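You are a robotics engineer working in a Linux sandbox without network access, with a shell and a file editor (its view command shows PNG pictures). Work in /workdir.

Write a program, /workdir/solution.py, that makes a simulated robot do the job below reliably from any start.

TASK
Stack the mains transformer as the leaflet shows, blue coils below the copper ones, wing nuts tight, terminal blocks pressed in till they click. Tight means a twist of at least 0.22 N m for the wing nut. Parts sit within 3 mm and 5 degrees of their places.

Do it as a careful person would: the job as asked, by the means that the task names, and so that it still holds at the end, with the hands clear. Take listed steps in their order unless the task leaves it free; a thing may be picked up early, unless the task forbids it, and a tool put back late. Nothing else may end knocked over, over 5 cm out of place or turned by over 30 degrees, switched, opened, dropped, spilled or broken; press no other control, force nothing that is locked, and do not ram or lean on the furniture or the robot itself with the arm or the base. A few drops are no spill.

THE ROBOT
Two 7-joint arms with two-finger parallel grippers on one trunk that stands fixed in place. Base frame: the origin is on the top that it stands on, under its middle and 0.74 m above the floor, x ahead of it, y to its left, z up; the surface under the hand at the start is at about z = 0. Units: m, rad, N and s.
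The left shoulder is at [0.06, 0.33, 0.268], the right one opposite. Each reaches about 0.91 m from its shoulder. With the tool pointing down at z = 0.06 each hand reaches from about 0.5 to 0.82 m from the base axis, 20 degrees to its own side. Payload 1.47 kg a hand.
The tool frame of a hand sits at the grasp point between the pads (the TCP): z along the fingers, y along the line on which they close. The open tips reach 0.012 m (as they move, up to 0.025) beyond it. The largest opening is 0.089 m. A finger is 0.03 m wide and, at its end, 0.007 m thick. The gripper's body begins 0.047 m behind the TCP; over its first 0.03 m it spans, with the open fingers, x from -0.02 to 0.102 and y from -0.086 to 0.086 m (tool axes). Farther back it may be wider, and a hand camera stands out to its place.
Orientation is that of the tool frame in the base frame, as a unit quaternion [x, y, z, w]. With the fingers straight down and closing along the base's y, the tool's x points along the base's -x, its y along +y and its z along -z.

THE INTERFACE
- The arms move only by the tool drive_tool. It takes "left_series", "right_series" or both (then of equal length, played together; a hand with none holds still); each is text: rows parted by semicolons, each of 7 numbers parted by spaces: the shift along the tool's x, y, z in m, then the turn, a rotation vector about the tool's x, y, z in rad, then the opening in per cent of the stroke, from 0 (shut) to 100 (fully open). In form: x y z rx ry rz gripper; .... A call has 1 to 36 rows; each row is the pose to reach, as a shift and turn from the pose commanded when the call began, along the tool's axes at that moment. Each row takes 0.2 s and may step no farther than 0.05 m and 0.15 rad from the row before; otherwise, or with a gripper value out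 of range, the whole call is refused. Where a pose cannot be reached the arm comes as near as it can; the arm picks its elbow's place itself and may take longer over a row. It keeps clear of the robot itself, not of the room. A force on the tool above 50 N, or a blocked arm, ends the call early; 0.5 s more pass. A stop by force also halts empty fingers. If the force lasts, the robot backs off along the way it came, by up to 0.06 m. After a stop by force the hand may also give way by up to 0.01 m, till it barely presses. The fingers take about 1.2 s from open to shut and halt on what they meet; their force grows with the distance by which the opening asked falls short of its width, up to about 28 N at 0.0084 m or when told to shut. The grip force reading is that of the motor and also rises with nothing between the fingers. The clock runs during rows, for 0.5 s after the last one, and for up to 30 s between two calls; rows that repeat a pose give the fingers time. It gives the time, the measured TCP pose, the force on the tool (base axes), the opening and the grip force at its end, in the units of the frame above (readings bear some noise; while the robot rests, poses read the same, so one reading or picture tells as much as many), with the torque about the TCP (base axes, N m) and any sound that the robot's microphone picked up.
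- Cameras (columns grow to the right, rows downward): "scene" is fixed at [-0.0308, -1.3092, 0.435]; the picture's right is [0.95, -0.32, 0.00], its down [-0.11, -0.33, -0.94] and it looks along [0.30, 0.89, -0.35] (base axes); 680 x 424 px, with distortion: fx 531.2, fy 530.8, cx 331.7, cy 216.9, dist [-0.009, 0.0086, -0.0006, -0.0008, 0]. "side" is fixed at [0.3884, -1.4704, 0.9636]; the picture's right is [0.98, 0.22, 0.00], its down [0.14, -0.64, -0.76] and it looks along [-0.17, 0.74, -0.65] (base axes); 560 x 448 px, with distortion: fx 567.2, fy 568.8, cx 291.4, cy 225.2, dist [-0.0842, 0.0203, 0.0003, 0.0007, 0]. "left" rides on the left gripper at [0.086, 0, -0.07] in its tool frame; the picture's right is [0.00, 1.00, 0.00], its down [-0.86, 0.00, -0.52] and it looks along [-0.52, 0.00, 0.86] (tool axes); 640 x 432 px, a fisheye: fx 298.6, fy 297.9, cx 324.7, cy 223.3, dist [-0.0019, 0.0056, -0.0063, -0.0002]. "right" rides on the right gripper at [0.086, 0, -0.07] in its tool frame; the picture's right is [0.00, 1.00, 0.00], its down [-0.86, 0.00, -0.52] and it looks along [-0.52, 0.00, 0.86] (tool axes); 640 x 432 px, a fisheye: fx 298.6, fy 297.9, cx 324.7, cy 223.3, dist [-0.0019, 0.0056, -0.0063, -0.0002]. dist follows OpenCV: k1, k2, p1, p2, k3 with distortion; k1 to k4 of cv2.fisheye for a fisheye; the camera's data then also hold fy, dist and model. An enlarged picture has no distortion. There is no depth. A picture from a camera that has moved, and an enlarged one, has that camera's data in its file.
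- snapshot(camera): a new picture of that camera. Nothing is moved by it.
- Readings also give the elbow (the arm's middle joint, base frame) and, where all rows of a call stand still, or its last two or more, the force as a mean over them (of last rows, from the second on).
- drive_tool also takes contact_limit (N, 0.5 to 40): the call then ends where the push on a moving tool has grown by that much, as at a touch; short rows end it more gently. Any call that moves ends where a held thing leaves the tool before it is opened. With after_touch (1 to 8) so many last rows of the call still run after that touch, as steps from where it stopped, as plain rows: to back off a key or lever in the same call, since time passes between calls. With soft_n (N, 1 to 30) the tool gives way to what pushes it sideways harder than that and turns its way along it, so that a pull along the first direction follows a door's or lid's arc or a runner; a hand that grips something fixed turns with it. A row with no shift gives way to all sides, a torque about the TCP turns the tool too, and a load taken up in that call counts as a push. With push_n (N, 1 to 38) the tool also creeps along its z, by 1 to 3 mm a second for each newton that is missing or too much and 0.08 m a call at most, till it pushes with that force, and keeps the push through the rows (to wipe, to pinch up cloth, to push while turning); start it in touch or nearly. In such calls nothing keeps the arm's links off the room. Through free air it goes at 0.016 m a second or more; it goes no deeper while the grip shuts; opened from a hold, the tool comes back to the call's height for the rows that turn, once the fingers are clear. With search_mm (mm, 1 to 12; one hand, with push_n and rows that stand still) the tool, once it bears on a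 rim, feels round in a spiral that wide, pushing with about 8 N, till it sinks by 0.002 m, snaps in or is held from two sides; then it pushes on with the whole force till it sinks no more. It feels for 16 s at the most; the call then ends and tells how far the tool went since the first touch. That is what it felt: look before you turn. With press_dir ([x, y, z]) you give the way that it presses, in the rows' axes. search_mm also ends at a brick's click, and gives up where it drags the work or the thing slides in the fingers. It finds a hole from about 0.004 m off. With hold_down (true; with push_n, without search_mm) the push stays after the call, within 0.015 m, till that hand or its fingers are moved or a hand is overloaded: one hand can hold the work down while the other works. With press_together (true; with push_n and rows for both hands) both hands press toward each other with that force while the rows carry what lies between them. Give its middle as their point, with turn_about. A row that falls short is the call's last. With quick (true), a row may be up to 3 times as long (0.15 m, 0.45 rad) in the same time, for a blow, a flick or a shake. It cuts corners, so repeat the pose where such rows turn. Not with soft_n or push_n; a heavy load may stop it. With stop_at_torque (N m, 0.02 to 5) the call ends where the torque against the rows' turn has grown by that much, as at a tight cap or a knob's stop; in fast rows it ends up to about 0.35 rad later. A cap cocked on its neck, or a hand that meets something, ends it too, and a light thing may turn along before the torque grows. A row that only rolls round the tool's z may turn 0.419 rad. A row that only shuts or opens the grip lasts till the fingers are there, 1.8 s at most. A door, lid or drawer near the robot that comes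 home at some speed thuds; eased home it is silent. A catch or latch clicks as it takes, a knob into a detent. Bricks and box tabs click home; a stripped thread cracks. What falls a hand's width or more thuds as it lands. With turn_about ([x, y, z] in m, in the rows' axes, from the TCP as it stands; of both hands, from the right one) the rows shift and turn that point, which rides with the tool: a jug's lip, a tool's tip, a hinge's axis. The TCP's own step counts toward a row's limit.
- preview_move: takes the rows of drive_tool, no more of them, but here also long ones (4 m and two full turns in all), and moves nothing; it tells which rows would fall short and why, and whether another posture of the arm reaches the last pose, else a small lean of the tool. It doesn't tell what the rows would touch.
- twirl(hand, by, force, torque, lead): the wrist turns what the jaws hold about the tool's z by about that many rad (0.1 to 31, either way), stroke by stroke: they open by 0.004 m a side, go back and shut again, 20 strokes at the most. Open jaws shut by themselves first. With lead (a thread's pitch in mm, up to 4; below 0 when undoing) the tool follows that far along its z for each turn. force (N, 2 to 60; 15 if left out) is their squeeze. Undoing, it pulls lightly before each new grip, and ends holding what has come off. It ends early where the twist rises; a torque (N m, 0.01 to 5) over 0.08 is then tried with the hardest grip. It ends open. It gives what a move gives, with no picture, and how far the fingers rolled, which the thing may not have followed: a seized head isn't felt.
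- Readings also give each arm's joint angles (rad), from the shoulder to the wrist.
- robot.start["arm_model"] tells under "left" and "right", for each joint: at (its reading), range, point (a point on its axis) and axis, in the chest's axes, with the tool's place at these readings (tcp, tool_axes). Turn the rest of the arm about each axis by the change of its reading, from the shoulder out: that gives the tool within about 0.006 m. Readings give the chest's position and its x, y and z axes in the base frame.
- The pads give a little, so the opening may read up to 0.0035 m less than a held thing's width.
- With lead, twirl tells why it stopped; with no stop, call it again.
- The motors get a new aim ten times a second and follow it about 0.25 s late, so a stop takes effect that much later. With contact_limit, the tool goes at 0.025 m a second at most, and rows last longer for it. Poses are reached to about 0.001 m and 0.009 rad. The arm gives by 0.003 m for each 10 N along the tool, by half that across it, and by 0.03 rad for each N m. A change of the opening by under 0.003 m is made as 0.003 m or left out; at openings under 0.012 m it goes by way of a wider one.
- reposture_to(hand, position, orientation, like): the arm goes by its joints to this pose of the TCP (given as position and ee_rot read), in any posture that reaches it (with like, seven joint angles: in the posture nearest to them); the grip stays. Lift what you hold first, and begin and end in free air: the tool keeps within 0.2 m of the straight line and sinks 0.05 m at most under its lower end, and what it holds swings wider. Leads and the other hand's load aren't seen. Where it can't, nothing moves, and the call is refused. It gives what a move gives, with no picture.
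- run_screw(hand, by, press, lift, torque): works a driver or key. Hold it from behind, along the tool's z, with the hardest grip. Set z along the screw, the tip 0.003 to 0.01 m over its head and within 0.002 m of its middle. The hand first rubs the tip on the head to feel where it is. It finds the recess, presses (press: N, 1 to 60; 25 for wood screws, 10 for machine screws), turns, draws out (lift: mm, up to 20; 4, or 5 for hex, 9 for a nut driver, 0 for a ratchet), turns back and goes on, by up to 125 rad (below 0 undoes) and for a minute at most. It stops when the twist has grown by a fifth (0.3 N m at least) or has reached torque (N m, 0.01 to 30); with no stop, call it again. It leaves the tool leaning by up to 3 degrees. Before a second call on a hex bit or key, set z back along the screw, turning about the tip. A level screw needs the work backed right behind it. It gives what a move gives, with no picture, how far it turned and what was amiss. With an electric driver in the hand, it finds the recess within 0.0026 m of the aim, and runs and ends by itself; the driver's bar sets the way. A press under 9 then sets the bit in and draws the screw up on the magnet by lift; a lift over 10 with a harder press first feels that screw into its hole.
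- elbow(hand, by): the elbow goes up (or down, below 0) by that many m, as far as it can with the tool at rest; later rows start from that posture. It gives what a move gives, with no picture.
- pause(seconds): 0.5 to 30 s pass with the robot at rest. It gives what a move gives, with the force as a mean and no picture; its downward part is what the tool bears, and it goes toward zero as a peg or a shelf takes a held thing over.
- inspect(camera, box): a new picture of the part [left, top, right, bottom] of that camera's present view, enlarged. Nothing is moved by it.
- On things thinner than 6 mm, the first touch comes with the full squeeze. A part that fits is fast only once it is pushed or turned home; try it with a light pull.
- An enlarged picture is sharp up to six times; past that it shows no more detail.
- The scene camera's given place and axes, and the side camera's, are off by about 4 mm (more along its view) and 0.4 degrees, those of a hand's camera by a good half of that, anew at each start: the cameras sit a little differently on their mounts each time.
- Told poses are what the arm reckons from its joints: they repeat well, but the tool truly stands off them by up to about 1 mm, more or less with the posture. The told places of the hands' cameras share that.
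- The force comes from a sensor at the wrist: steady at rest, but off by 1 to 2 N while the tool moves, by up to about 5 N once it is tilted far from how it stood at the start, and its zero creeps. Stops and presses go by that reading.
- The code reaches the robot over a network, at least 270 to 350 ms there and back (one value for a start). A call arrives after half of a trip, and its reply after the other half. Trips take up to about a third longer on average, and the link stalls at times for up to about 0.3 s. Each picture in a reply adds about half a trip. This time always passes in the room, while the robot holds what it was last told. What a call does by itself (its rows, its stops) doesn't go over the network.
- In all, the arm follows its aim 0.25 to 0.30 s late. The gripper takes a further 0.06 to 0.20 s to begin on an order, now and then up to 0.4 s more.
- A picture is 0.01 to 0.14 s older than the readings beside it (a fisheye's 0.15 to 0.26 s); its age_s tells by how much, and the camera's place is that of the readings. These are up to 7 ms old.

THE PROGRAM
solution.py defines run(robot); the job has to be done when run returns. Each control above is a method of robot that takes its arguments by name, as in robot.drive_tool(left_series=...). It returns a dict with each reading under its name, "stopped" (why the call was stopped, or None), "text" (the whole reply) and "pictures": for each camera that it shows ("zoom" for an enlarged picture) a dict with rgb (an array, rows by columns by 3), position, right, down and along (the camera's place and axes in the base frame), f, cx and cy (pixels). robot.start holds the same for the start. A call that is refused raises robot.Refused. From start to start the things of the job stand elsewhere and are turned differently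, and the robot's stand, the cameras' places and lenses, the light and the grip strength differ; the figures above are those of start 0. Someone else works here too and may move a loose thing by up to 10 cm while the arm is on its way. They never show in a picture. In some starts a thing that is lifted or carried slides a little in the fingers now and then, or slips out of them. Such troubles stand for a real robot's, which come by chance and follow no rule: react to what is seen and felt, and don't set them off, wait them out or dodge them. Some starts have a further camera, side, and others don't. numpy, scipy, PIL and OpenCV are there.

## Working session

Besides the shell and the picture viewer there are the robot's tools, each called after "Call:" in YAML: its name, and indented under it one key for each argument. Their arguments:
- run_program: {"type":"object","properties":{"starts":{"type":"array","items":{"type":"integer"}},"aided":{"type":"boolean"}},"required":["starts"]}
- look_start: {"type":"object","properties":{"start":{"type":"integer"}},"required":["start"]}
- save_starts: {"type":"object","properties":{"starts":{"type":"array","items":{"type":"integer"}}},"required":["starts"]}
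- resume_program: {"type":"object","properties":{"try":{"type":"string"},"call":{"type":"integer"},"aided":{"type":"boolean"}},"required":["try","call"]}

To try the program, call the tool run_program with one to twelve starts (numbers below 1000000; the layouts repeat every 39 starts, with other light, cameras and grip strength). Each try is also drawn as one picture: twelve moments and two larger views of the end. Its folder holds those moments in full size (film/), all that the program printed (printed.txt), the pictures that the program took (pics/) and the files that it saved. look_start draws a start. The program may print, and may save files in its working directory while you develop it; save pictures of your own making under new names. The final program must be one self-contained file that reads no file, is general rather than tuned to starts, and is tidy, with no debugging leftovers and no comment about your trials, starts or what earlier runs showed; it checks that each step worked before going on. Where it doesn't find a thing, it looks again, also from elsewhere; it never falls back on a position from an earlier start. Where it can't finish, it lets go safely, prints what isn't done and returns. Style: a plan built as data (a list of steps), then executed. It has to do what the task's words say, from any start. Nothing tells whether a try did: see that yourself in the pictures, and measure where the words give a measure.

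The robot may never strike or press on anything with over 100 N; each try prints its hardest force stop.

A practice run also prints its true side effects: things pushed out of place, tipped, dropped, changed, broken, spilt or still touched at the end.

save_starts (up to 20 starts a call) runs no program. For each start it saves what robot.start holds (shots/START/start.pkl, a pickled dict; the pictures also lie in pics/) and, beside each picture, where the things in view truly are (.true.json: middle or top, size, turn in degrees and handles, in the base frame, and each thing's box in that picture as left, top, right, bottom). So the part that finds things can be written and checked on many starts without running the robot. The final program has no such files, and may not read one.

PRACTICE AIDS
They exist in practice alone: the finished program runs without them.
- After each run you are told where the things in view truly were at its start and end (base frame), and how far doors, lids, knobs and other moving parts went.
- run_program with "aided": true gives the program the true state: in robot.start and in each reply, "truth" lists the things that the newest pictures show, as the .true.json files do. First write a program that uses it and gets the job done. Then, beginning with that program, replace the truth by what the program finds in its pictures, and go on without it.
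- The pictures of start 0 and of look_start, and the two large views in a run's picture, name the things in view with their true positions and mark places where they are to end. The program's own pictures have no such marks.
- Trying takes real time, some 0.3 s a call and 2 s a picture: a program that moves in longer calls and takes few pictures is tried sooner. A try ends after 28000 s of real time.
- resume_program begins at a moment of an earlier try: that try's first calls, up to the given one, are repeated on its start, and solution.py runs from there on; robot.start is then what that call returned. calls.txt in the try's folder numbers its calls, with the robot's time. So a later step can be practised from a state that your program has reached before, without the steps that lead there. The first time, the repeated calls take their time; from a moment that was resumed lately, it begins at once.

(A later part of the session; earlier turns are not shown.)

```bash
cd /workdir; for f in runs/040_*/log.txt; do grep -h "EXP\|Error" $f | sed -E "s/^\[([0-9]+) [^]]*\] (EXP )?/$(echo $f | sed -E 's/.*start([0-9]+).*/\1/'):\1 /"; done | sort -k2,3 -s | sed 's/the //g' | cut -c1-110
```

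```text
    tag='EXP %s a%.0f l%.0f>%.0f up%.0f c%.1f'%(st,d,math.degrees(lean_of(leg.start)),math.degrees(lean_of(leg
ValueError: math domain error
10:107 rolled a12 l0>-0 up90 c2.3 FAIL fingers did not close on nut
10:253 rolled a12 l-0>62 up29 c2.3 dz-0.8 38.7 38.7 38.7 -> upright 2mm
10:339 rolled a12 l-0>62 up29 c2.3 dz-0.7 38.4 38.4 38.4 -> upright 6mm
10:416 rolled a12 l0>-0 up90 c2.3 dz-0.6 38.4 FAIL nut slipped from fingers
10:541 rolled a12 l-0>-0 up90 c2.3 dz-0.7 38.4 38.4 38.4 -> rolled 4mm
14:137 rolled a12 l0>-0 up90 c2.3 dz-0.9 38.8 38.8 38.8 FAIL nut slipped from fingers
14:296 rolled a12 l-0>62 up29 c2.3 dz-0.6 38.4 38.4 38.4 -> upright 3mm
14:359 rolled a12 l-0>62 up29 c2.3 dz-1.0 38.8 38.8 38.8 -> upright 1mm
14:456 rolled a12 l0>-0 up90 c2.3 dz-0.8 38.8 38.8 38.8 -> rolled 3mm
16:163 rolled a12 l0>-0 up90 c2.3 dz-0.8 38.4 38.4 38.4 -> rolled 4mm
16:233 rolled a12 l-0>62 up29 c2.3 dz-0.8 38.7 38.7 38.7 -> upright 2mm
16:290 rolled a12 l0>62 up29 c2.3 dz-0.9 38.4 38.4 38.4 -> upright 7mm
16:381 rolled a12 l0>-0 up90 c2.3 dz-0.9 38.4 38.4 38.4 -> rolled 3mm
16:417 rolled a12 l0>-0 up90 c2.3 dz-0.8 38.7 38.7 38.7 -> rolled 3mm
17:202 rolled a12 l0>-0 up90 c2.3 dz-0.8 38.3 38.3 38.3 -> rolled 3mm
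17:296 rolled a12 l0>-0 up90 c2.3 dz-0.8 38.9 38.9 38.9 -> rolled 4mm
17:326 rolled a12 l0>-0 up90 c2.3 dz-0.8 38.3 38.3 38.3 -> rolled 3mm
7:121 rolled a12 l0>-0 up90 c2.3 dz-0.8 38.9 38.9 38.9 -> rolled 3mm
9:206 rolled a12 l-0>62 up29 c2.3 dz-0.9 38.9 38.9 38.9 -> upright 3mm
9:271 rolled a12 l0>62 up29 c2.3 dz-0.8 38.9 38.9 38.9 -> upright 5mm
9:515 rolled a12 l-0>-0 up90 c2.3 dz-1.0 38.4 38.4 38.4 -> rolled 2mm
10:98 rolled a6 l0>-0 up90 c2.4 dz-0.3 38.7 38.7 38.7 -> rolled 3mm
10:189 rolled a6 l0>-0 up90 c2.4 dz-0.2 39.2 39.2 FAIL nut slipped from fingers
10:319 rolled a6 l-0>-0 up90 c2.4 FAIL fingers did not close on nut
10:500 rolled a6 l-0>61 up29 c3.0 dz-1.0 39.2 39.2 39.2 -> upright 7mm
14:126 rolled a6 l-0>-0 up90 c2.4 FAIL fingers did not close on nut
14:273 rolled a6 l0>-0 up90 c2.4 FAIL fingers did not close on nut
14:339 rolled a6 l0>-0 up90 c2.4 FAIL fingers did not close on nut
14:432 rolled a6 l-0>61 up29 c3.0 FAIL fingers did not close on nut
14:477 rolled a6 l-0>61 up29 c3.0 FAIL fingers did not close on nut
14:570 rolled a6 l-0>-0 up90 c2.4 dz-0.3 39.1 39.1 38.8 -> rolled 2mm
16:144 rolled a6 l0>-0 up90 c2.4 FAIL fingers did not close on nut
16:210 rolled a6 l0>-0 up90 c3.0 dz-1.1 39.1 39.1 39.1 -> rolled 2mm
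16:362 rolled a6 l0>-0 up90 c3.0 dz-1.0 39.1 39.1 39.1 -> rolled 3mm
16:398 rolled a6 l0>-0 up90 c3.0 FAIL fingers did not close on nut
17:135 rolled a6 l-0>-0 up90 c2.4 dz-0.4 38.9 38.9 38.9 FAIL nut slipped from fingers
17:223 rolled a6 l-0>-0 up90 c3.0 FAIL fingers did not close on nut
17:254 rolled a6 l-0>-0 up90 c2.4 FAIL fingers did not close on nut
17:347 rolled a6 l0>-0 up90 c3.0 FAIL fingers did not close on nut
7:102 rolled a6 l0>-0 up90 c3.0 dz-1.1 39.2 39.2 39.2 -> rolled 3mm
9:118 rolled a6 l-0>-0 up90 c2.4 FAIL fingers did not close on nut
9:186 rolled a6 l0>-0 up90 c2.4 FAIL fingers did not close on nut
9:407 rolled a6 l0>61 up29 c3.0 dz-1.2 39.2 39.2 FAIL nut slipped from fingers
9:543 rolled a6 l-0>61 up29 c3.0 FAIL fingers did not close on nut
10:80 rolled a9 l0>-0 up90 c2.6 FAIL fingers did not close on nut
10:116 rolled a9 l-15>-15 up90 c3.1 dz-0.7 38.7 38.7 FAIL nut slipped from fingers
10:180 rolled a9 l0>-0 up90 c2.6 dz-0.8 38.7 38.7 38.7 -> rolled 2mm
10:284 rolled a9 l0>-0 up90 c2.6 dz-0.8 38.7 FAIL nut slipped from fingers
10:370 rolled a9 l-15>-15 up90 c3.1 dz-0.9 38.7 FAIL nut slipped from fingers
10:406 rolled a9 l-0>-0 up90 c2.6 FAIL fingers did not close on nut
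10:481 rolled a9 l0>-0 up90 c2.6 dz-0.8 38.7 38.7 38.7 -> rolled 3mm
10:549 rolled a9 l-15>-15 up90 c3.1 dz-0.8 38.7 FAIL nut slipped from fingers
10:597 rolled a9 l-0>61 up29 c2.6 dz-0.7 38.7 38.7 38.7 -> upright 6mm
14:88 rolled a9 l-0>61 up29 c2.6 dz-1.1 38.8 38.8 38.8 -> upright 6mm
14:223 rolled a9 l-15>-15 up90 c3.1 dz-1.2 38.8 FAIL nut slipped from fingers
14:264 rolled a9 l-0>-0 up90 c2.6 FAIL fingers did not close on nut
14:330 rolled a9 l-0>-0 up90 c2.6 FAIL fingers did not close on nut
14:408 rolled a9 l-15>-15 up90 c3.1 dz-1.2 38.8 38.8 38.8 -> rolled 3mm
14:418 rolled a9 l0>-0 up90 c2.6 FAIL fingers did not close on nut
14:465 rolled a9 l0>-0 up90 c2.6 FAIL fingers did not close on nut
14:502 rolled a9 l-15>-15 up90 c3.1 dz-1.4 38.8 38.8 38.8 -> rolled 3mm
14:527 rolled a9 l-0>61 up29 c2.6 dz-0.7 38.8 38.8 38.8 -> upright 1mm
16:114 rolled a9 l-0>61 up29 c1.0 dz1.3 38.7 38.7 38.7 -> upright 7mm
16:172 rolled a9 l15>15 up90 c3.1 FAIL fingers did not close on nut
16:191 rolled a9 l0>-0 up90 c2.6 dz-0.9 38.7 38.7 38.7 -> rolled 2mm
16:269 rolled a9 l0>-0 up90 c2.6 FAIL fingers did not close on nut
16:335 rolled a9 l-15>-15 up90 c3.1 dz-1.1 38.7 38.7 38.7 -> rolled 3mm
16:344 rolled a9 l0>-0 up90 c2.6 FAIL fingers did not close on nut
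16:390 rolled a9 l0>-0 up90 c2.6 FAIL fingers did not close on nut
16:425 rolled a9 l15>15 up90 c3.1 dz-1.1 38.7 FAIL nut slipped from fingers
17:102 rolled a9 l-0>61 up29 c2.6 dz-1.2 38.9 38.9 38.9 -> upright 4mm
17:211 rolled a9 l-15>-15 up90 c3.1 FAIL fingers did not close on nut
17:245 rolled a9 l-0>-0 up90 c2.6 dz-1.2 38.9 38.9 38.9 -> rolled 3mm
17:266 rolled a9 l-15>-15 up90 c3.1 FAIL fingers did not close on nut
17:275 rolled a9 l0>-0 up90 c2.6 FAIL fingers did not close on nut
17:305 rolled a9 l-0>-0 up90 c2.6 FAIL fingers did not close on nut
17:335 rolled a9 l-15>-15 up90 c3.1 FAIL fingers did not close on nut
17:359 rolled a9 l0>61 up29 c2.6 FAIL fingers did not close on nut
7:84 rolled a9 l0>-0 up90 c2.6 FAIL fingers did not close on nut
7:130 rolled a9 l15>15 up90 c3.1 dz-1.2 38.9 38.9 FAIL nut slipped from fingers
9:88 rolled a9 l-0>61 up29 c2.6 dz-1.0 38.9 38.9 38.9 -> upright 6mm
9:132 rolled a9 l-15>-15 up90 c3.1 dz0.6 36.7 FAIL nut slipped from fingers
9:177 rolled a9 l-0>-0 up90 c2.6 FAIL fingers did not close on nut
9:238 rolled a9 l0>-0 up90 c2.6 FAIL fingers did not close on nut
9:304 rolled a9 l-15>-15 up90 c3.1 dz-1.3 38.9 FAIL nut slipped from fingers
9:399 rolled a9 l0>-0 up90 c2.6 FAIL fingers did not close on nut
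9:534 rolled a9 l-0>-0 up90 c2.6 dz-0.9 38.9 38.9 38.9 -> rolled 2mm
9:555 rolled a9 l-15>-15 up90 c3.1 FAIL fingers did not close on nut
10:71 side a0 l0>-0 up90 c0.0 dz-0.2 38.7 38.7 38.7 -> rolled 3mm
14:69 side a0 l-0>-0 up90 c0.0 dz0.5 38.8 38.8 38.8 -> rolled 3mm
16:63 side a0 l-0>-0 up90 c0.0 dz1.2 38.7 38.7 38.7 FAIL nut slipped from fingers
17:80 side a0 l0>-0 up90 c0.0 dz-0.2 38.9 38.9 38.9 -> rolled 3mm
7:74 side a0 l-0>-0 up90 c0.0 dz0.5 38.9 38.9 38.9 -> rolled 2mm
9:69 side a0 l0>-0 up90 c0.0 dz-0.1 38.9 38.9 38.9 -> rolled 3mm
10:161 tip a0 l2>-30 up90 c0.6 dz0.3 38.7 38.7 38.7 -> rolled 3mm
10:234 tip a0 l2>-30 up90 c0.6 dz0.0 38.7 38.7 38.7 -> rolled 2mm
10:461 tip a0 l-2>30 up90 c0.6 dz0.4 38.7 38.7 38.7 -> rolled 3mm
14:215 tip a0 l2>-30 up90 c0.6 dz0.2 38.8 38.8 38.8 -> rolled 3mm
10:275 upright a0 l-30>60 up90 c0.2 dz0.3 38.7 38.7 38.7 -> rolled 2mm
10:361 upright a0 l-30>60 up90 c0.2 dz0.1 38.7 38.7 38.7 -> rolled 3mm
10:521 upright a0 l-30>60 up90 c0.2 dz0.2 38.7 38.7 38.7 -> rolled 3mm
14:113 upright a0 l-30>60 up90 c0.2 dz0.1 38.8 38.8 38.8 -> rolled 3mm
14:317 upright a0 l-30>60 up90 c0.2 dz0.1 38.8 38.8 38.8 -> rolled 2mm
14:384 upright a0 l-30>60 up90 c0.2 dz0.3 38.8 38.8 38.8 -> rolled 3mm
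14:548 upright a0 l-30>60 up90 c0.2 dz0.6 38.8 38.8 38.8 -> rolled 3mm
16:135 upright a0 l-30>60 up90 c0.2 dz-0.3 38.7 38.7 38.7 -> rolled 3mm
16:257 upright a0 l-30>60 up90 c0.2 dz-0.5 38.7 38.7 38.7 -> rolled 4mm
16:315 upright a0 l-30>60 up90 c0.2 dz-0.2 38.7 38.7 38.7 -> rolled 3mm
16:475 upright a0 l-0>-0 up0 c0.0 dz-0.3 38.7 38.7 38.7 -> upright 1mm
16:493 upright a0 l-0>-0 up0 c0.0 dz0.5 38.7 38.7 38.7 -> upright 0mm
16:511 upright a0 l-0>-0 up0 c0.0 dz0.8 38.7 38.7 38.7 -> upright 0mm
16:528 upright a0 l0>-0 up0 c0.0 dz-0.0 38.7 38.7 38.7 -> upright 0mm
17:124 upright a0 l-30>60 up90 c0.2 dz-0.4 38.9 38.9 38.9 -> rolled 3mm
17:182 upright a0 l-30>60 up90 c0.2 dz0.3 38.9 38.9 38.9 -> rolled 3mm
9:109 upright a0 l-30>60 up90 c0.2 dz0.5 38.9 38.9 38.9 -> rolled 3mm
9:228 upright a0 l-30>60 up90 c0.2 dz-0.5 38.9 38.9 38.9 -> rolled 2mm
9:293 upright a0 l-30>60 up90 c0.2 dz0.1 38.9 38.9 38.9 -> rolled 3mm
9:388 upright a0 l-30>60 up90 c0.2 dz-0.4 38.9 38.9 38.9 -> rolled 3mm
9:444 upright a0 l-30>60 up90 c0.2 FAIL fingers did not close on nut
9:446 upright a0 l-30>60 up90 c0.2 FAIL nut is not where it was
9:493 upright a0 l-30>60 up90 c0.2 dz0.5 38.9 38.9 38.9 -> rolled 3mm
```

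```bash
cd /workdir && wc -l src/*.py && ls runs | tail -20 && cat build.py
```

```text
   145 src/a_geometry.py
   356 src/b_shapes.py
   485 src/c_vision.py
   310 src/d_arm.py
   181 src/e_bench.py
   315 src/f_planner.py
   548 src/g_worker.py
    47 src/h_plan.py
  2387 total
038_start18
038_start2
038_start4
038_start9
039_start1
039_start13
039_start15
039_start16
039_start18
039_start19
039_start4
039_start5
039_start7
039_start8
040_start10
040_start14
040_start16
040_start17
040_start7
040_start9
import glob,sys,base64,pickle
# build.py [hooks] [other dev files] [RUN:CALL]  -- RUN:CALL embeds runs/RUN/v/stateCALL.pkl for resume_program
src=''.join(open(f).read() for f in sorted(glob.glob('/workdir/src/*.py')))
for extra in sys.argv[1:]:
    if ':' in extra:
        run,call=extra.split(':')[:2]; f=glob.glob(f'/workdir/runs/{run}*/v/state{int(call):04d}.pkl')[0]; raw=open(f,'rb').read()
        step=sum(bool(t[2]) for t in pickle.loads(raw)['things']) if extra.count(':')==1 else int(extra.split(':')[2])
        src+=f'\n_RESUME=({base64.b64encode(raw)!r},{step},{int(call)})\n'; print('resume',f,'at step',step)
    else: src+='\n\n'+open(f'/workdir/dev/{extra}.py').read()
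compile(src,'solution.py','exec');open('/workdir/solution.py','w').write(src);print(len(src.splitlines()),'lines')
```

```bash
cd /workdir && cat src/a_geometry.py src/b_shapes.py
```

```text
"""Stacks the mains transformer as its leaflet shows.

The hand cameras survey the bench and every thing is found by fitting a wire model to the
pictures. PLAN lists the leaflet's steps. Each part is looked at again just before it is taken,
measured in the fingers above its seat, lowered under force control and checked in its place.
A part that lies on its side, or that no hand can take straight to its seat, is first set down
on a free spot. Lengths are in metres; part drawings are written in millimetres.
"""
import contextlib
import functools
import itertools
import math
from dataclasses import dataclass, field, replace

import cv2
import numpy as np
from scipy import fft
from scipy.spatial.transform import Rotation

MM = 0.001
X, Y, Z = 0, 1, 2
QUARTER = math.pi / 2
UP = np.array([0.0, 0.0, 1.0])


class Trouble(Exception):
    """A step did not work out."""


class Replan(Trouble):
    """The part is not where the plan had it; nothing has gone wrong yet."""


class Lost(Trouble):
    """The part has left the fingers, or is not where it was."""


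class BadGrip(Trouble):
    """The fingers did not get hold of the part."""


class Moved(Trouble):
    """What the part goes onto is not where it was."""


class OutOfReach(Trouble):
    """An arm did not get to a pose."""


class Blocked(Trouble):
    """An arm met something on its way."""


class GiveUp(Trouble):
    """There is nothing left to try."""


# ---------------------------------------------------------------- poses (4 x 4 matrices)

def shift(x=0.0, y=0.0, z=0.0):
    pose = np.eye(4)
    pose[:3, 3] = x, y, z
    return pose


def turn(axis, angle):
    pose = np.eye(4)
    i, j = (axis + 1) % 3, (axis + 2) % 3
    pose[i, i] = pose[j, j] = math.cos(angle)
    pose[j, i] = math.sin(angle)
    pose[i, j] = -pose[j, i]
    return pose


def make_pose(rotation, position):
    pose = shift(*position)
    pose[:3, :3] = rotation
    return pose


def inverse(pose):
    return make_pose(pose[:3, :3].T, -pose[:3, :3].T @ pose[:3, 3])


def to_world(pose, points):
    return points @ pose[:3, :3].T + pose[:3, 3]


def to_local(pose, points):
    return (points - pose[:3, 3]) @ pose[:3, :3]


def from_twist(twist):
    return make_pose(Rotation.from_rotvec(twist[3:]).as_matrix(), twist[:3])


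def to_twist(pose):
    return np.concatenate([pose[:3, 3], Rotation.from_matrix(pose[:3, :3]).as_rotvec()])


def raised(poses, height, way=UP):
    poses = np.array(poses)
    poses[..., :3, 3] += height * way
    return poses


def way_up(tools):
    """The steepest direction in which the pads can slide off what lies between them."""
    closing = tools[..., :3, Y]
    return unit(UP - closing * closing[..., Z:])


def tipped_up(pose, up):
    """The pose, turned the shortest way so that its own direction up points upward."""
    tip = Rotation.align_vectors([UP], [pose[:3, :3] @ up])[0].as_matrix()
    return make_pose(tip @ pose[:3, :3], pose[:3, 3])


def angle_between(a, b):
    return math.acos(np.clip((np.sum(a[:3, :3] * b[:3, :3]) - 1) / 2, -1, 1))


def alike_among(poses, grain):
    """One index for each group of poses that round to the same, and each pose's group."""
    _, first, back = np.unique(np.round(poses[:, :3] / grain + 0.01), axis=0, return_index=True, return_inverse=True)
    return first, back.ravel()


def gap_between(a, b):
    return float(np.hypot(*(a[:2, 3] - b[:2, 3])))


def unit(vectors):
    return vectors / np.maximum(np.linalg.norm(vectors, axis=-1, keepdims=True), 1e-12)


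def wrapped(angle):
    return (angle + math.pi) % (2 * math.pi) - math.pi


def tool_pose(position, heading, lean=0.0):
    """Fingers down with the camera toward heading; a lean above 0 raises the camera's side."""
    return shift(*position) @ turn(Z, heading) @ turn(X, math.pi) @ turn(Y, lean)


# ---------------------------------------------------------------- drawings of the things

def line(start, end, pitch):
    """Edge samples (point, direction) that keep off the corners."""
    start, end = np.array(start, float), np.array(end, float)
    length = np.linalg.norm(end - start)
    inset = min(0.2, 3.5 / length)
    steps = np.linspace(inset, 1 - inset, max(2, round(length / pitch)))[:, None]
    return np.hstack([(start + steps * (end - start)) * MM, 0 * steps + (end - start) / length])


def chain(corners, pitch):
    return np.vstack([line(a, b, pitch) for a, b in zip(corners, corners[1:])])


def oblong(x, y, z, length, width, pitch):
    signs = ((1, 1), (-1, 1), (-1, -1), (1, -1), (1, 1))
    return chain([(x + i * length / 2, y + j * width / 2, z) for i, j in signs], pitch)


def uprights(x, low, high, length, width, pitch):
    corners = [(x + i * length / 2, j * width / 2) for i in (1, -1) for j in (1, -1)]
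    return np.vstack([line((*corner, low), (*corner, high), pitch) for corner in corners])


def cuboid(length, width, height, pitch):
    return np.vstack([oblong(0, 0, height / 2, length, width, pitch),
                      oblong(0, 0, -height / 2, length, width, pitch),
                      uprights(0, -height / 2, height / 2, length, width, pitch)])


def circle(x, y, z, radius, count, axis=Z):
    angles = np.linspace(0, 2 * math.pi, count, endpoint=False)
    spokes = np.roll(np.stack([0 * angles, np.cos(angles), np.sin(angles)], 1), axis, 1)
    return np.hstack([((x, y, z) + radius * spokes) * MM, np.cross(np.eye(3)[axis], spokes)])


def box(x, y, z, length, width, height):
    """A solid: middle, half sizes, and whether it is a cylinder about z."""
    return (*(MM * np.array([x, y, z, length / 2, width / 2, height / 2])), 0)


def drum(x, y, z, diameter, height):
    return (*box(x, y, z, diameter, diameter, height)[:6], 1)


def square_ring(height):
    return ([box(s * 18.82, 0, 0, 12.35, 50, height) for s in (1, -1)]
            + [box(0, s * 18.82, 0, 50, 12.35, height) for s in (1, -1)])


def symmetries(count, flips=False, axis=Z):
    turns = [turn(axis, 2 * math.pi * k / count) for k in range(count)]
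    return turns + ([t @ turn((axis + 1) % 3, math.pi) for t in turns] if flips else [])


@dataclass
class Rest:
    """A way in which a thing lies on a level top; it stands if it is also put down that way."""
    pose: np.ndarray
    stands: bool


def rest(height, tip=np.eye(4), stands=True):
    return Rest(raised(tip, height * MM), stands)


@dataclass
class Face:
    """What a thing shows from above in its first rest: a level, and points of its colour there."""
    level: float
    period: float
    points: np.ndarray


def face(level, period, *pairs):
    """The points are given without their mirror images."""
    points = [(i * x, j * y) for x, y in pairs for i in (1, -1) for j in (1, -1)]
    return Face(level * MM, period, np.array(points, float) * MM)


@dataclass
class Shape:
    solids: list
    edges: list = field(default_factory=list)
    colour: str = "grey"
    face: Face = None
    rests: list = field(default_factory=list)
    rods: list = field(default_factory=list)        # cylinders about z: x, y, low, high, radius
    alike: list = field(default_factory=list)       # turns after which it is the same
    similar: list = field(default_factory=list)     # turns after which it is easily taken for the same
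    marks: list = field(default_factory=list)       # points that tell its sides apart, and whether they are plain
    spins: bool = False                             # whether it fits its seat at any heading
    pinches: list = field(default_factory=list)
    tilts: list = field(default_factory=list)       # poses in which it can be let go, to settle into a rest
    dip: float = 0.0                                # how far the tips may reach below its underside
    least_cover: float = 0.12                       # the least share of those points that holds it
    holder: str = ""                                # what it lies on when it is laid out
    crisp: float = 0.85                             # how much of its outline shows in a good picture

    def __post_init__(self):
        self.solids = np.array(self.solids)
        self.edges = np.vstack([np.zeros((0, 6)), *self.edges])
        corners = abs(self.solids[:, :3]) + self.solids[:, 3:6]
        self.half_sizes, self.radius = corners.max(0), float(np.linalg.norm(corners, axis=1).max())
        shares = np.array(list(itertools.product((-0.6, 0.6), repeat=3)))
        self.inner = (self.solids[:, None, :3] + shares * self.solids[:, None, 3:6]).reshape(-1, 3)
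        self.bulk = np.repeat(self.solids[:, 3:6].prod(1), len(shares))     # what each inner point stands for

    def outline(self, eye):
        """The edge samples, with the sides of the cylinders as seen from eye."""
        samples = [self.edges]
        for x, y, low, high, radius in self.rods:
            away = np.array([x, y]) - eye[:2] / MM
            sine = min(radius / max(np.linalg.norm(away), 1e-6), 0.9)
            ahead = unit(away)
            across = np.array([-ahead[1], ahead[0]]) * math.sqrt(1 - sine * sine)
            for side in (across, -across):
                foot = (x, y) + radius * (side - sine * ahead)
                samples.append(line((*foot, low), (*foot, high), max(1.2, (high - low) / 14)))
        return np.vstack(samples)


@dataclass
class Pinch:
    """A pair of faces to hold a part by, and the points on them that the pads should cover."""
    axis: np.ndarray
    width: float
    patch: np.ndarray
    cost: float = 0.0


def pinch(axis, width, spread, height=0.0):
    """The pads should cover the box of half sizes spread at that height."""
    patch = np.array(list(itertools.product(np.linspace(-1, 1, 5), repeat=3))) * spread + (0, 0, height)
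    return Pinch(np.array(axis, float), width * MM, np.unique(patch, axis=0) * MM)


def round_pinches(width, length, height):
    one = pinch((1, 0, 0), width, (0, width / 8, length / 2), height)
    return [Pinch(to_world(same, one.axis), one.width, to_world(same, one.patch)) for same in symmetries(24)[:12]]


def square_pinches(height):
    return [pinch((1, 0, 0), 50, (0, 12, height / 2)), pinch((0, 1, 0), 50, (12, 0, height / 2))]


def wing_tips(angle):
    """A pinch on a nut's wing tips. At an angle to the wings it holds less well, but it gets at a rolled nut."""
    across = [math.copysign(1.3, angle)] if angle else [-1.5, 0, 1.5]
    tips = np.array([(s * 19.4, s * y, z) for s in (1, -1) for y in across for z in (3.5, 5, 6.5)]) * MM
    return Pinch(turn(Z, angle)[:3, X], 38.8 * MM, tips, 9 * abs(angle))


PLATE_TOP, LEG_TOP, COLLAR_TOP, STUD_TOP, BAR_TOP = 34.0, 103.0, 33.0, 150.0, 135.0
LEG, STUD, SOCKET = 38.0, 81.0, 21.0
BOARD_TOP = 10 * MM
ON_SIDE, ON_END, UPSIDE_DOWN = turn(X, QUARTER), turn(Y, QUARTER), turn(X, math.pi)
RING_FACE = ((19, 19), (19, 6), (6, 19))
WING = [(8.0, -7.65), (16.9, -2.85), (18.95, 5.0), (16.0, 10.3), (11.2, 8.55), (7.7, 2.2)]
WING_DOWN = math.radians(18.3)      # a nut on its side rolls this far, onto a wing
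LEAFLET_SLOPE = turn(Y, -math.radians(62))


def coil(colour):
    edges = [oblong(0, 0, z, side, side, 3) for z in (14, -14) for side in (50, 25.3)]
    edges += [oblong(0, 0, z, 50, 50, 6) for z in (12, -12)]
    return Shape(square_ring(28), edges, colour, face(28, QUARTER, *RING_FACE), [rest(14), rest(25, ON_SIDE, False)],
                 alike=symmetries(4, True), pinches=square_pinches(20))


SHAPES = {
    "core": Shape(
        [box(0, 0, 3.5, 194, 84, 7), box(0, 0, 20, 124, 30, 26), box(0, 0, 33, 132, 54, 2)]
        + [solid for s in (1, -1) for solid in (box(s * LEG, 0, 68.5, 24, 24, 69), drum(s * STUD, 0, 20, 18, 26),
                                               drum(s * STUD, 0, 91.5, 8, 117))],
        [oblong(0, 0, 6.7, 194, 84, 7), oblong(0, 0, PLATE_TOP, 131.6, 53.6, 4)]
        + [edge for s in (1, -1) for edge in (oblong(s * LEG, 0, LEG_TOP, 23.4, 23.4, 2.5),
                                              uprights(s * LEG, 36, 101, 23.7, 23.7, 8),
                                              oblong(s * LEG, 0, PLATE_TOP, 24, 24, 5),
                                              circle(s * STUD, 0, 32.6, 8.7, 14),
                                              circle(s * STUD, 0, STUD_TOP, 3, 16))],
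        "brown", face(PLATE_TOP, math.pi, (5, 5), (5, 20), (16, 12), (30, 21), (58, 21)), [rest(0)],
        rods=[(s * STUD, 0, low, high, 3.9) for s in (1, -1) for low, high in ((40, 128), (130, 149))],
        alike=symmetries(2)),
    "leaflet": Shape([box(152, 0, -50, 304, 420, 100), box(76, 0, -90, 152, 420, 180)],
                     [oblong(152, 0, 0, 304, 420, 8)], rests=[rest(1, LEAFLET_SLOPE)]),
    "board": Shape(
        [box(0, 0, 5, 180, 190, 10)]
        + [solid for s in (1, -1) for solid in (box(s * 60, -65, 14, 17, 41, 8), drum(s * 60, 65, 20, 8, 20))],
        [oblong(0, 0, 10, 180, 190, 7)] + [oblong(0, s * 35, 10, 20, 6, 2) for s in (1, -1)],
        "wood", face(10, math.pi, (20, 10), (70, 10), (20, 80), (80, 85)), [rest(0)], alike=symmetries(1)),
    "pedestal": Shape([box(0, 0, 4, 70, 70, 8), box(0, 0, 8.5, 38, 38, 17)]),
    "blocks": Shape([box(s * 55, 0, 6, 12, 48, 12) for s in (1, -1)] + [box(0, 0, 2, 98, 12, 4)]),
    "robot": Shape([drum(60, s * 330, 150, 130, 300) for s in (1, -1)]
                   + [drum(0, 0, 30, 92, 60), box(-12, 0, 88, 186, 58, 56)]
                   + [drum(30 - z / 4, 0, z, 52, 60) for z in range(140, 700, 60)]),
    "parked arm": Shape([drum(0, 0, 400, 230, 520)]),
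    "room": Shape([box(300, 0, -50, 3000, 3000, 100), box(1200, 0, 500, 1000, 3000, 1000)]
                  + [box(x, s * 1080, z / 2, length, 1000, z) for s in (1, -1)
                     for x, length, z in ((300, 1000, 70), (720, 400, 280))]),
    "spacer": Shape(
        square_ring(6), [oblong(0, 0, z, side, side, 3) for z in (3, -3) for side in (50, 25.3)],
        "red", face(6, QUARTER, *RING_FACE), [rest(3)], alike=symmetries(4, True), pinches=square_pinches(6),
        dip=1.5 * MM, holder="pedestal"),
    "blue coil": coil("blue"),
    "copper coil": coil("copper"),
    "yoke": Shape(
        [box(0, 0, 0, 100, 24, 24)], [cuboid(99.7, 23.7, 23.7, 3)],
        "grey", face(24, math.pi, (10, 6), (25, 6), (42, 6)), [rest(12), rest(50, ON_END, False)],
        alike=symmetries(4, True, X),
        pinches=[pinch((0, 1, 0), 24, (12, 0, 7)), pinch((0, 0, 1), 24, (12, 7, 0))]),
    "bar": Shape(
        [box(0, 0, 0, 194, 30, 8)],
        [oblong(0, 0, z, 194, 30, 4) for z in (4, -4)]
        + [circle(s * x, 0, z, radius, count) for s in (1, -1) for z in (4, -4)
           for x, radius, count in ((STUD, 4.5, 20), (SOCKET - 7, 2.05, 10), (SOCKET + 7, 2.05, 10))],
        "grey", face(8, math.pi, (5, 8), (45, 8), (70, 8)), [rest(4)], alike=symmetries(2, True),
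        pinches=[pinch((0, 1, 0), 30, (12, 0, 4))], dip=2 * MM, holder="blocks"),
    "sleeve": Shape(
        [drum(0, 0, 0, 15, 93)],
        [circle(0, 0, s * z, radius, 20) for s in (1, -1) for radius, z in ((7, 47), (4.65, 46.3))],
        "grey", face(94, 0, (4.3, 4.3)), [rest(47), rest(7.5, ON_SIDE, False)],
        rods=[(0, 0, -46.5, 46.5, 7.4)], alike=symmetries(24, True), crisp=0.75,
        pinches=round_pinches(15, 14, 39) + round_pinches(15, 14, -39)),
    "washer": Shape(
        [drum(0, 0, 0, 24, 3)], [circle(0, 0, z, radius, count) for z in (1.5, -1.5)
                                 for radius, count in ((11.6, 32), (4.6, 20))],
        "grey", face(3, 0, (6, 6)), [rest(1.5)], alike=symmetries(24, True),
        pinches=round_pinches(24, 3, 0), dip=3 * MM),
    "nut": Shape(
        [drum(0, 0, -4.85, 16, 11.3)] + [solid for s in (1, -1) for solid in (
            box(s * 12.3, 0, -0.3, 8.6, 3.2, 5), box(s * 14.3, 0, 4.5, 7.6, 3.2, 8))],
        [chain([(s * x, y, z) for x, z in WING], 1.4) for s in (1, -1) for y in (1.5, -1.5)]
        + [circle(0, 0, z, radius, round(2.8 * radius))
           for z, radius in ((-10.5, 7.7), (-10.5, 5.3), (-9.85, 8.05), (0.8, 7.4), (0.8, 4.3))],
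        "grey", Face(9.6 * MM, 2 * math.pi, MM * np.array([(s * 14, -y) for s in (1, -1) for y in (0, 5)])),
        [rest(8, ON_SIDE @ turn(Z, roll), not roll) for roll in (0, WING_DOWN, -WING_DOWN)]
        + [rest(10.5), rest(10.3, UPSIDE_DOWN, False), rest(7, turn(X, math.radians(122)), False)],
        rods=[(0, 0, -9.85, 0.3, 8.05)], alike=symmetries(2), spins=True, dip=1.5 * MM, least_cover=0.2, crisp=0.7,
        similar=[turn(Z, count * WING_DOWN) for count in (1, -1, 2, -2)],
        tilts=[raised(turn(X, s * angle), (10.5 * math.cos(angle) + 7.7 * math.sin(angle)) * MM)
               for s in (1, -1) for angle in np.radians([14, 29])],
        pinches=[wing_tips(share * WING_DOWN) for share in (0, 0.5, -0.5)]),
    "terminal": Shape(
        [box(0, 0, 0, 28, 18, 16)] + [drum(s * 7, 0, -11.5, 3.8, 7) for s in (1, -1)],
        [cuboid(27.7, 17.8, 16.1, 1.8)] + [circle(s * 7, 0, 9.2, 3.05, 12) for s in (1, -1)]
        + [circle(s * 7, 9.15, -0.5, 2.15, 12, Y) for s in (1, -1)],
        "green", face(18, 2 * math.pi, (2, 5), (11, 5)),
        [rest(9, ON_SIDE), rest(9, inverse(ON_SIDE)), rest(8, stands=False), rest(9, UPSIDE_DOWN, False),
         rest(14, ON_END, False), rest(14, inverse(ON_END), False)],
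        rods=[(s * 7, 0, -14, -8, 1.9) for s in (1, -1)], alike=symmetries(1), similar=symmetries(4, True, X)[1:],
        marks=[(s * x, y, z, plain) for s in (1, -1) for x, y, z, plain in (
            (7, 0, 9.3, False), (7, 9.2, -0.5, False), (7, -9.2, -0.5, True), (9.4, 0, -8.2, True))],
        pinches=[pinch((1, 0, 0), 28, (0, 7, 5), 1.5), pinch((0, 1, 0), 18, (12, 0, 4), 1.5)],
        dip=2.5 * MM, crisp=0.75),
}


@dataclass(eq=False)
class Thing:
    kind: str
    pose: np.ndarray
    score: float = 0.0      # how well the pictures bore it out

    @property
    def shape(self):
        return SHAPES[self.kind]


def undersides(shape, standing=False):
    """The shape's resting poses, one for each side that it can lie on."""
    poses = [lying.pose @ same for lying in shape.rests if lying.stands or not standing for same in shape.alike]
    return list({tuple(np.round(pose[2], 4) + 0.0): pose for pose in poses[::-1]}.values())


def standing_poses(shape):
    """The poses in which it may be put down."""
    return shape.tilts + undersides(shape, True)


def underside_of(shape, pose):
    return max(undersides(shape), key=lambda side: side[2, :3] @ pose[2, :3])


def floor_of(shape, pose):
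    """The height of what the thing rests on."""
    return pose[2, 3] - underside_of(shape, pose)[2, 3]


def lowest_of(shape, pose):
    return to_world(pose, shape.outline(np.ones(3))[:, :3])[:, Z].min()


def slant_of(shape, pose):
    """How far the thing is tipped out of its nearest rest."""
    return math.acos(min(underside_of(shape, pose)[2, :3] @ pose[2, :3], 1))


def levelled(shape, pose, floor):
    """The nearest pose in which the thing rests on the floor."""
    side = underside_of(shape, pose)
    return raised(tipped_up(pose, side[2, :3]), floor + side[2, 3] - pose[2, 3])


def similar_poses(shape, pose):
    """The pose, and the rests on the same floor that it could be mistaken for or could roll into."""
    others = [pose @ other for other in shape.similar]
    return [pose] + [levelled(shape, other, floor_of(shape, pose)) for other in others if slant_of(shape, other) < 0.05]


def distance_to(solids, points):
    """Signed distance of points to the nearest of the solids, all in the solids' frame."""
    nearest = np.full(points.shape[:-1], np.inf)
    for solid in solids:
        x, y, z = (abs(points[..., k] - solid[k]) for k in range(3))
        if solid[6]:
            x, y = np.sqrt(x * x + y * y), -1.0
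        over = np.broadcast_arrays(x - solid[3], y - solid[4], z - solid[5])
        outside = np.sqrt(sum(np.maximum(each, 0) ** 2 for each in over))
        nearest = np.minimum(nearest, outside + np.minimum(functools.reduce(np.maximum, over), 0))
    return nearest


def hidden_by(solids, eye, points, skin):
    """Whether the sight line from eye to each point passes a solid thinned by skin."""
    origin = eye - solids[:, :3]
    ray = (points - eye)[:, None, :] + 1e-12
    half = np.maximum(solids[:, 3:6] - skin, 1e-5)
    one, other = (-half - origin) / ray, (half - origin) / ray
    enter, leave = np.minimum(one, other).max(-1), np.maximum(one, other).min(-1)
    a = (ray[..., :2] ** 2).sum(-1)
    b = (ray[..., :2] * origin[:, :2]).sum(-1)
    root = b * b - a * ((origin[:, :2] ** 2).sum(-1) - half[:, 0] ** 2)
    chord = np.sqrt(np.maximum(root, 0))
    is_round = solids[:, 6] > 0
    enter = np.where(is_round, np.maximum(enter, (-b - chord) / a), enter)
    leave = np.where(is_round, np.minimum(leave, (-b + chord) / a), leave)
    return (np.maximum(enter, 0) < np.minimum(leave, 1)).any(1)


def tip_reach(opening):
    """How far the finger tips stand beyond the TCP; the linkage swings them out as they close."""
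    return math.sqrt(0.055 ** 2 - (opening / 2 - 0.0089) ** 2) - 0.0297


def hand_solids(opening):
    """Fingers and body in the tool frame, as far as they hide things from the hand's camera."""
    y, z = opening / 2 / MM, tip_reach(opening) / MM + 4
    solids, link = [box(0, 0, -95, 42, 108, 110)], max(y - 8, min(y, 8))
    for s in (1, -1):
        solids += [box(0, s * (y + 3.5), z - 23.5, 32, 7, 47), box(0, s * (y + 7), z - 36, 22, 14, 38),
                   box(0, s * (link + 22), z - 70, 30, 44, 56)]
    return np.array(solids)
```

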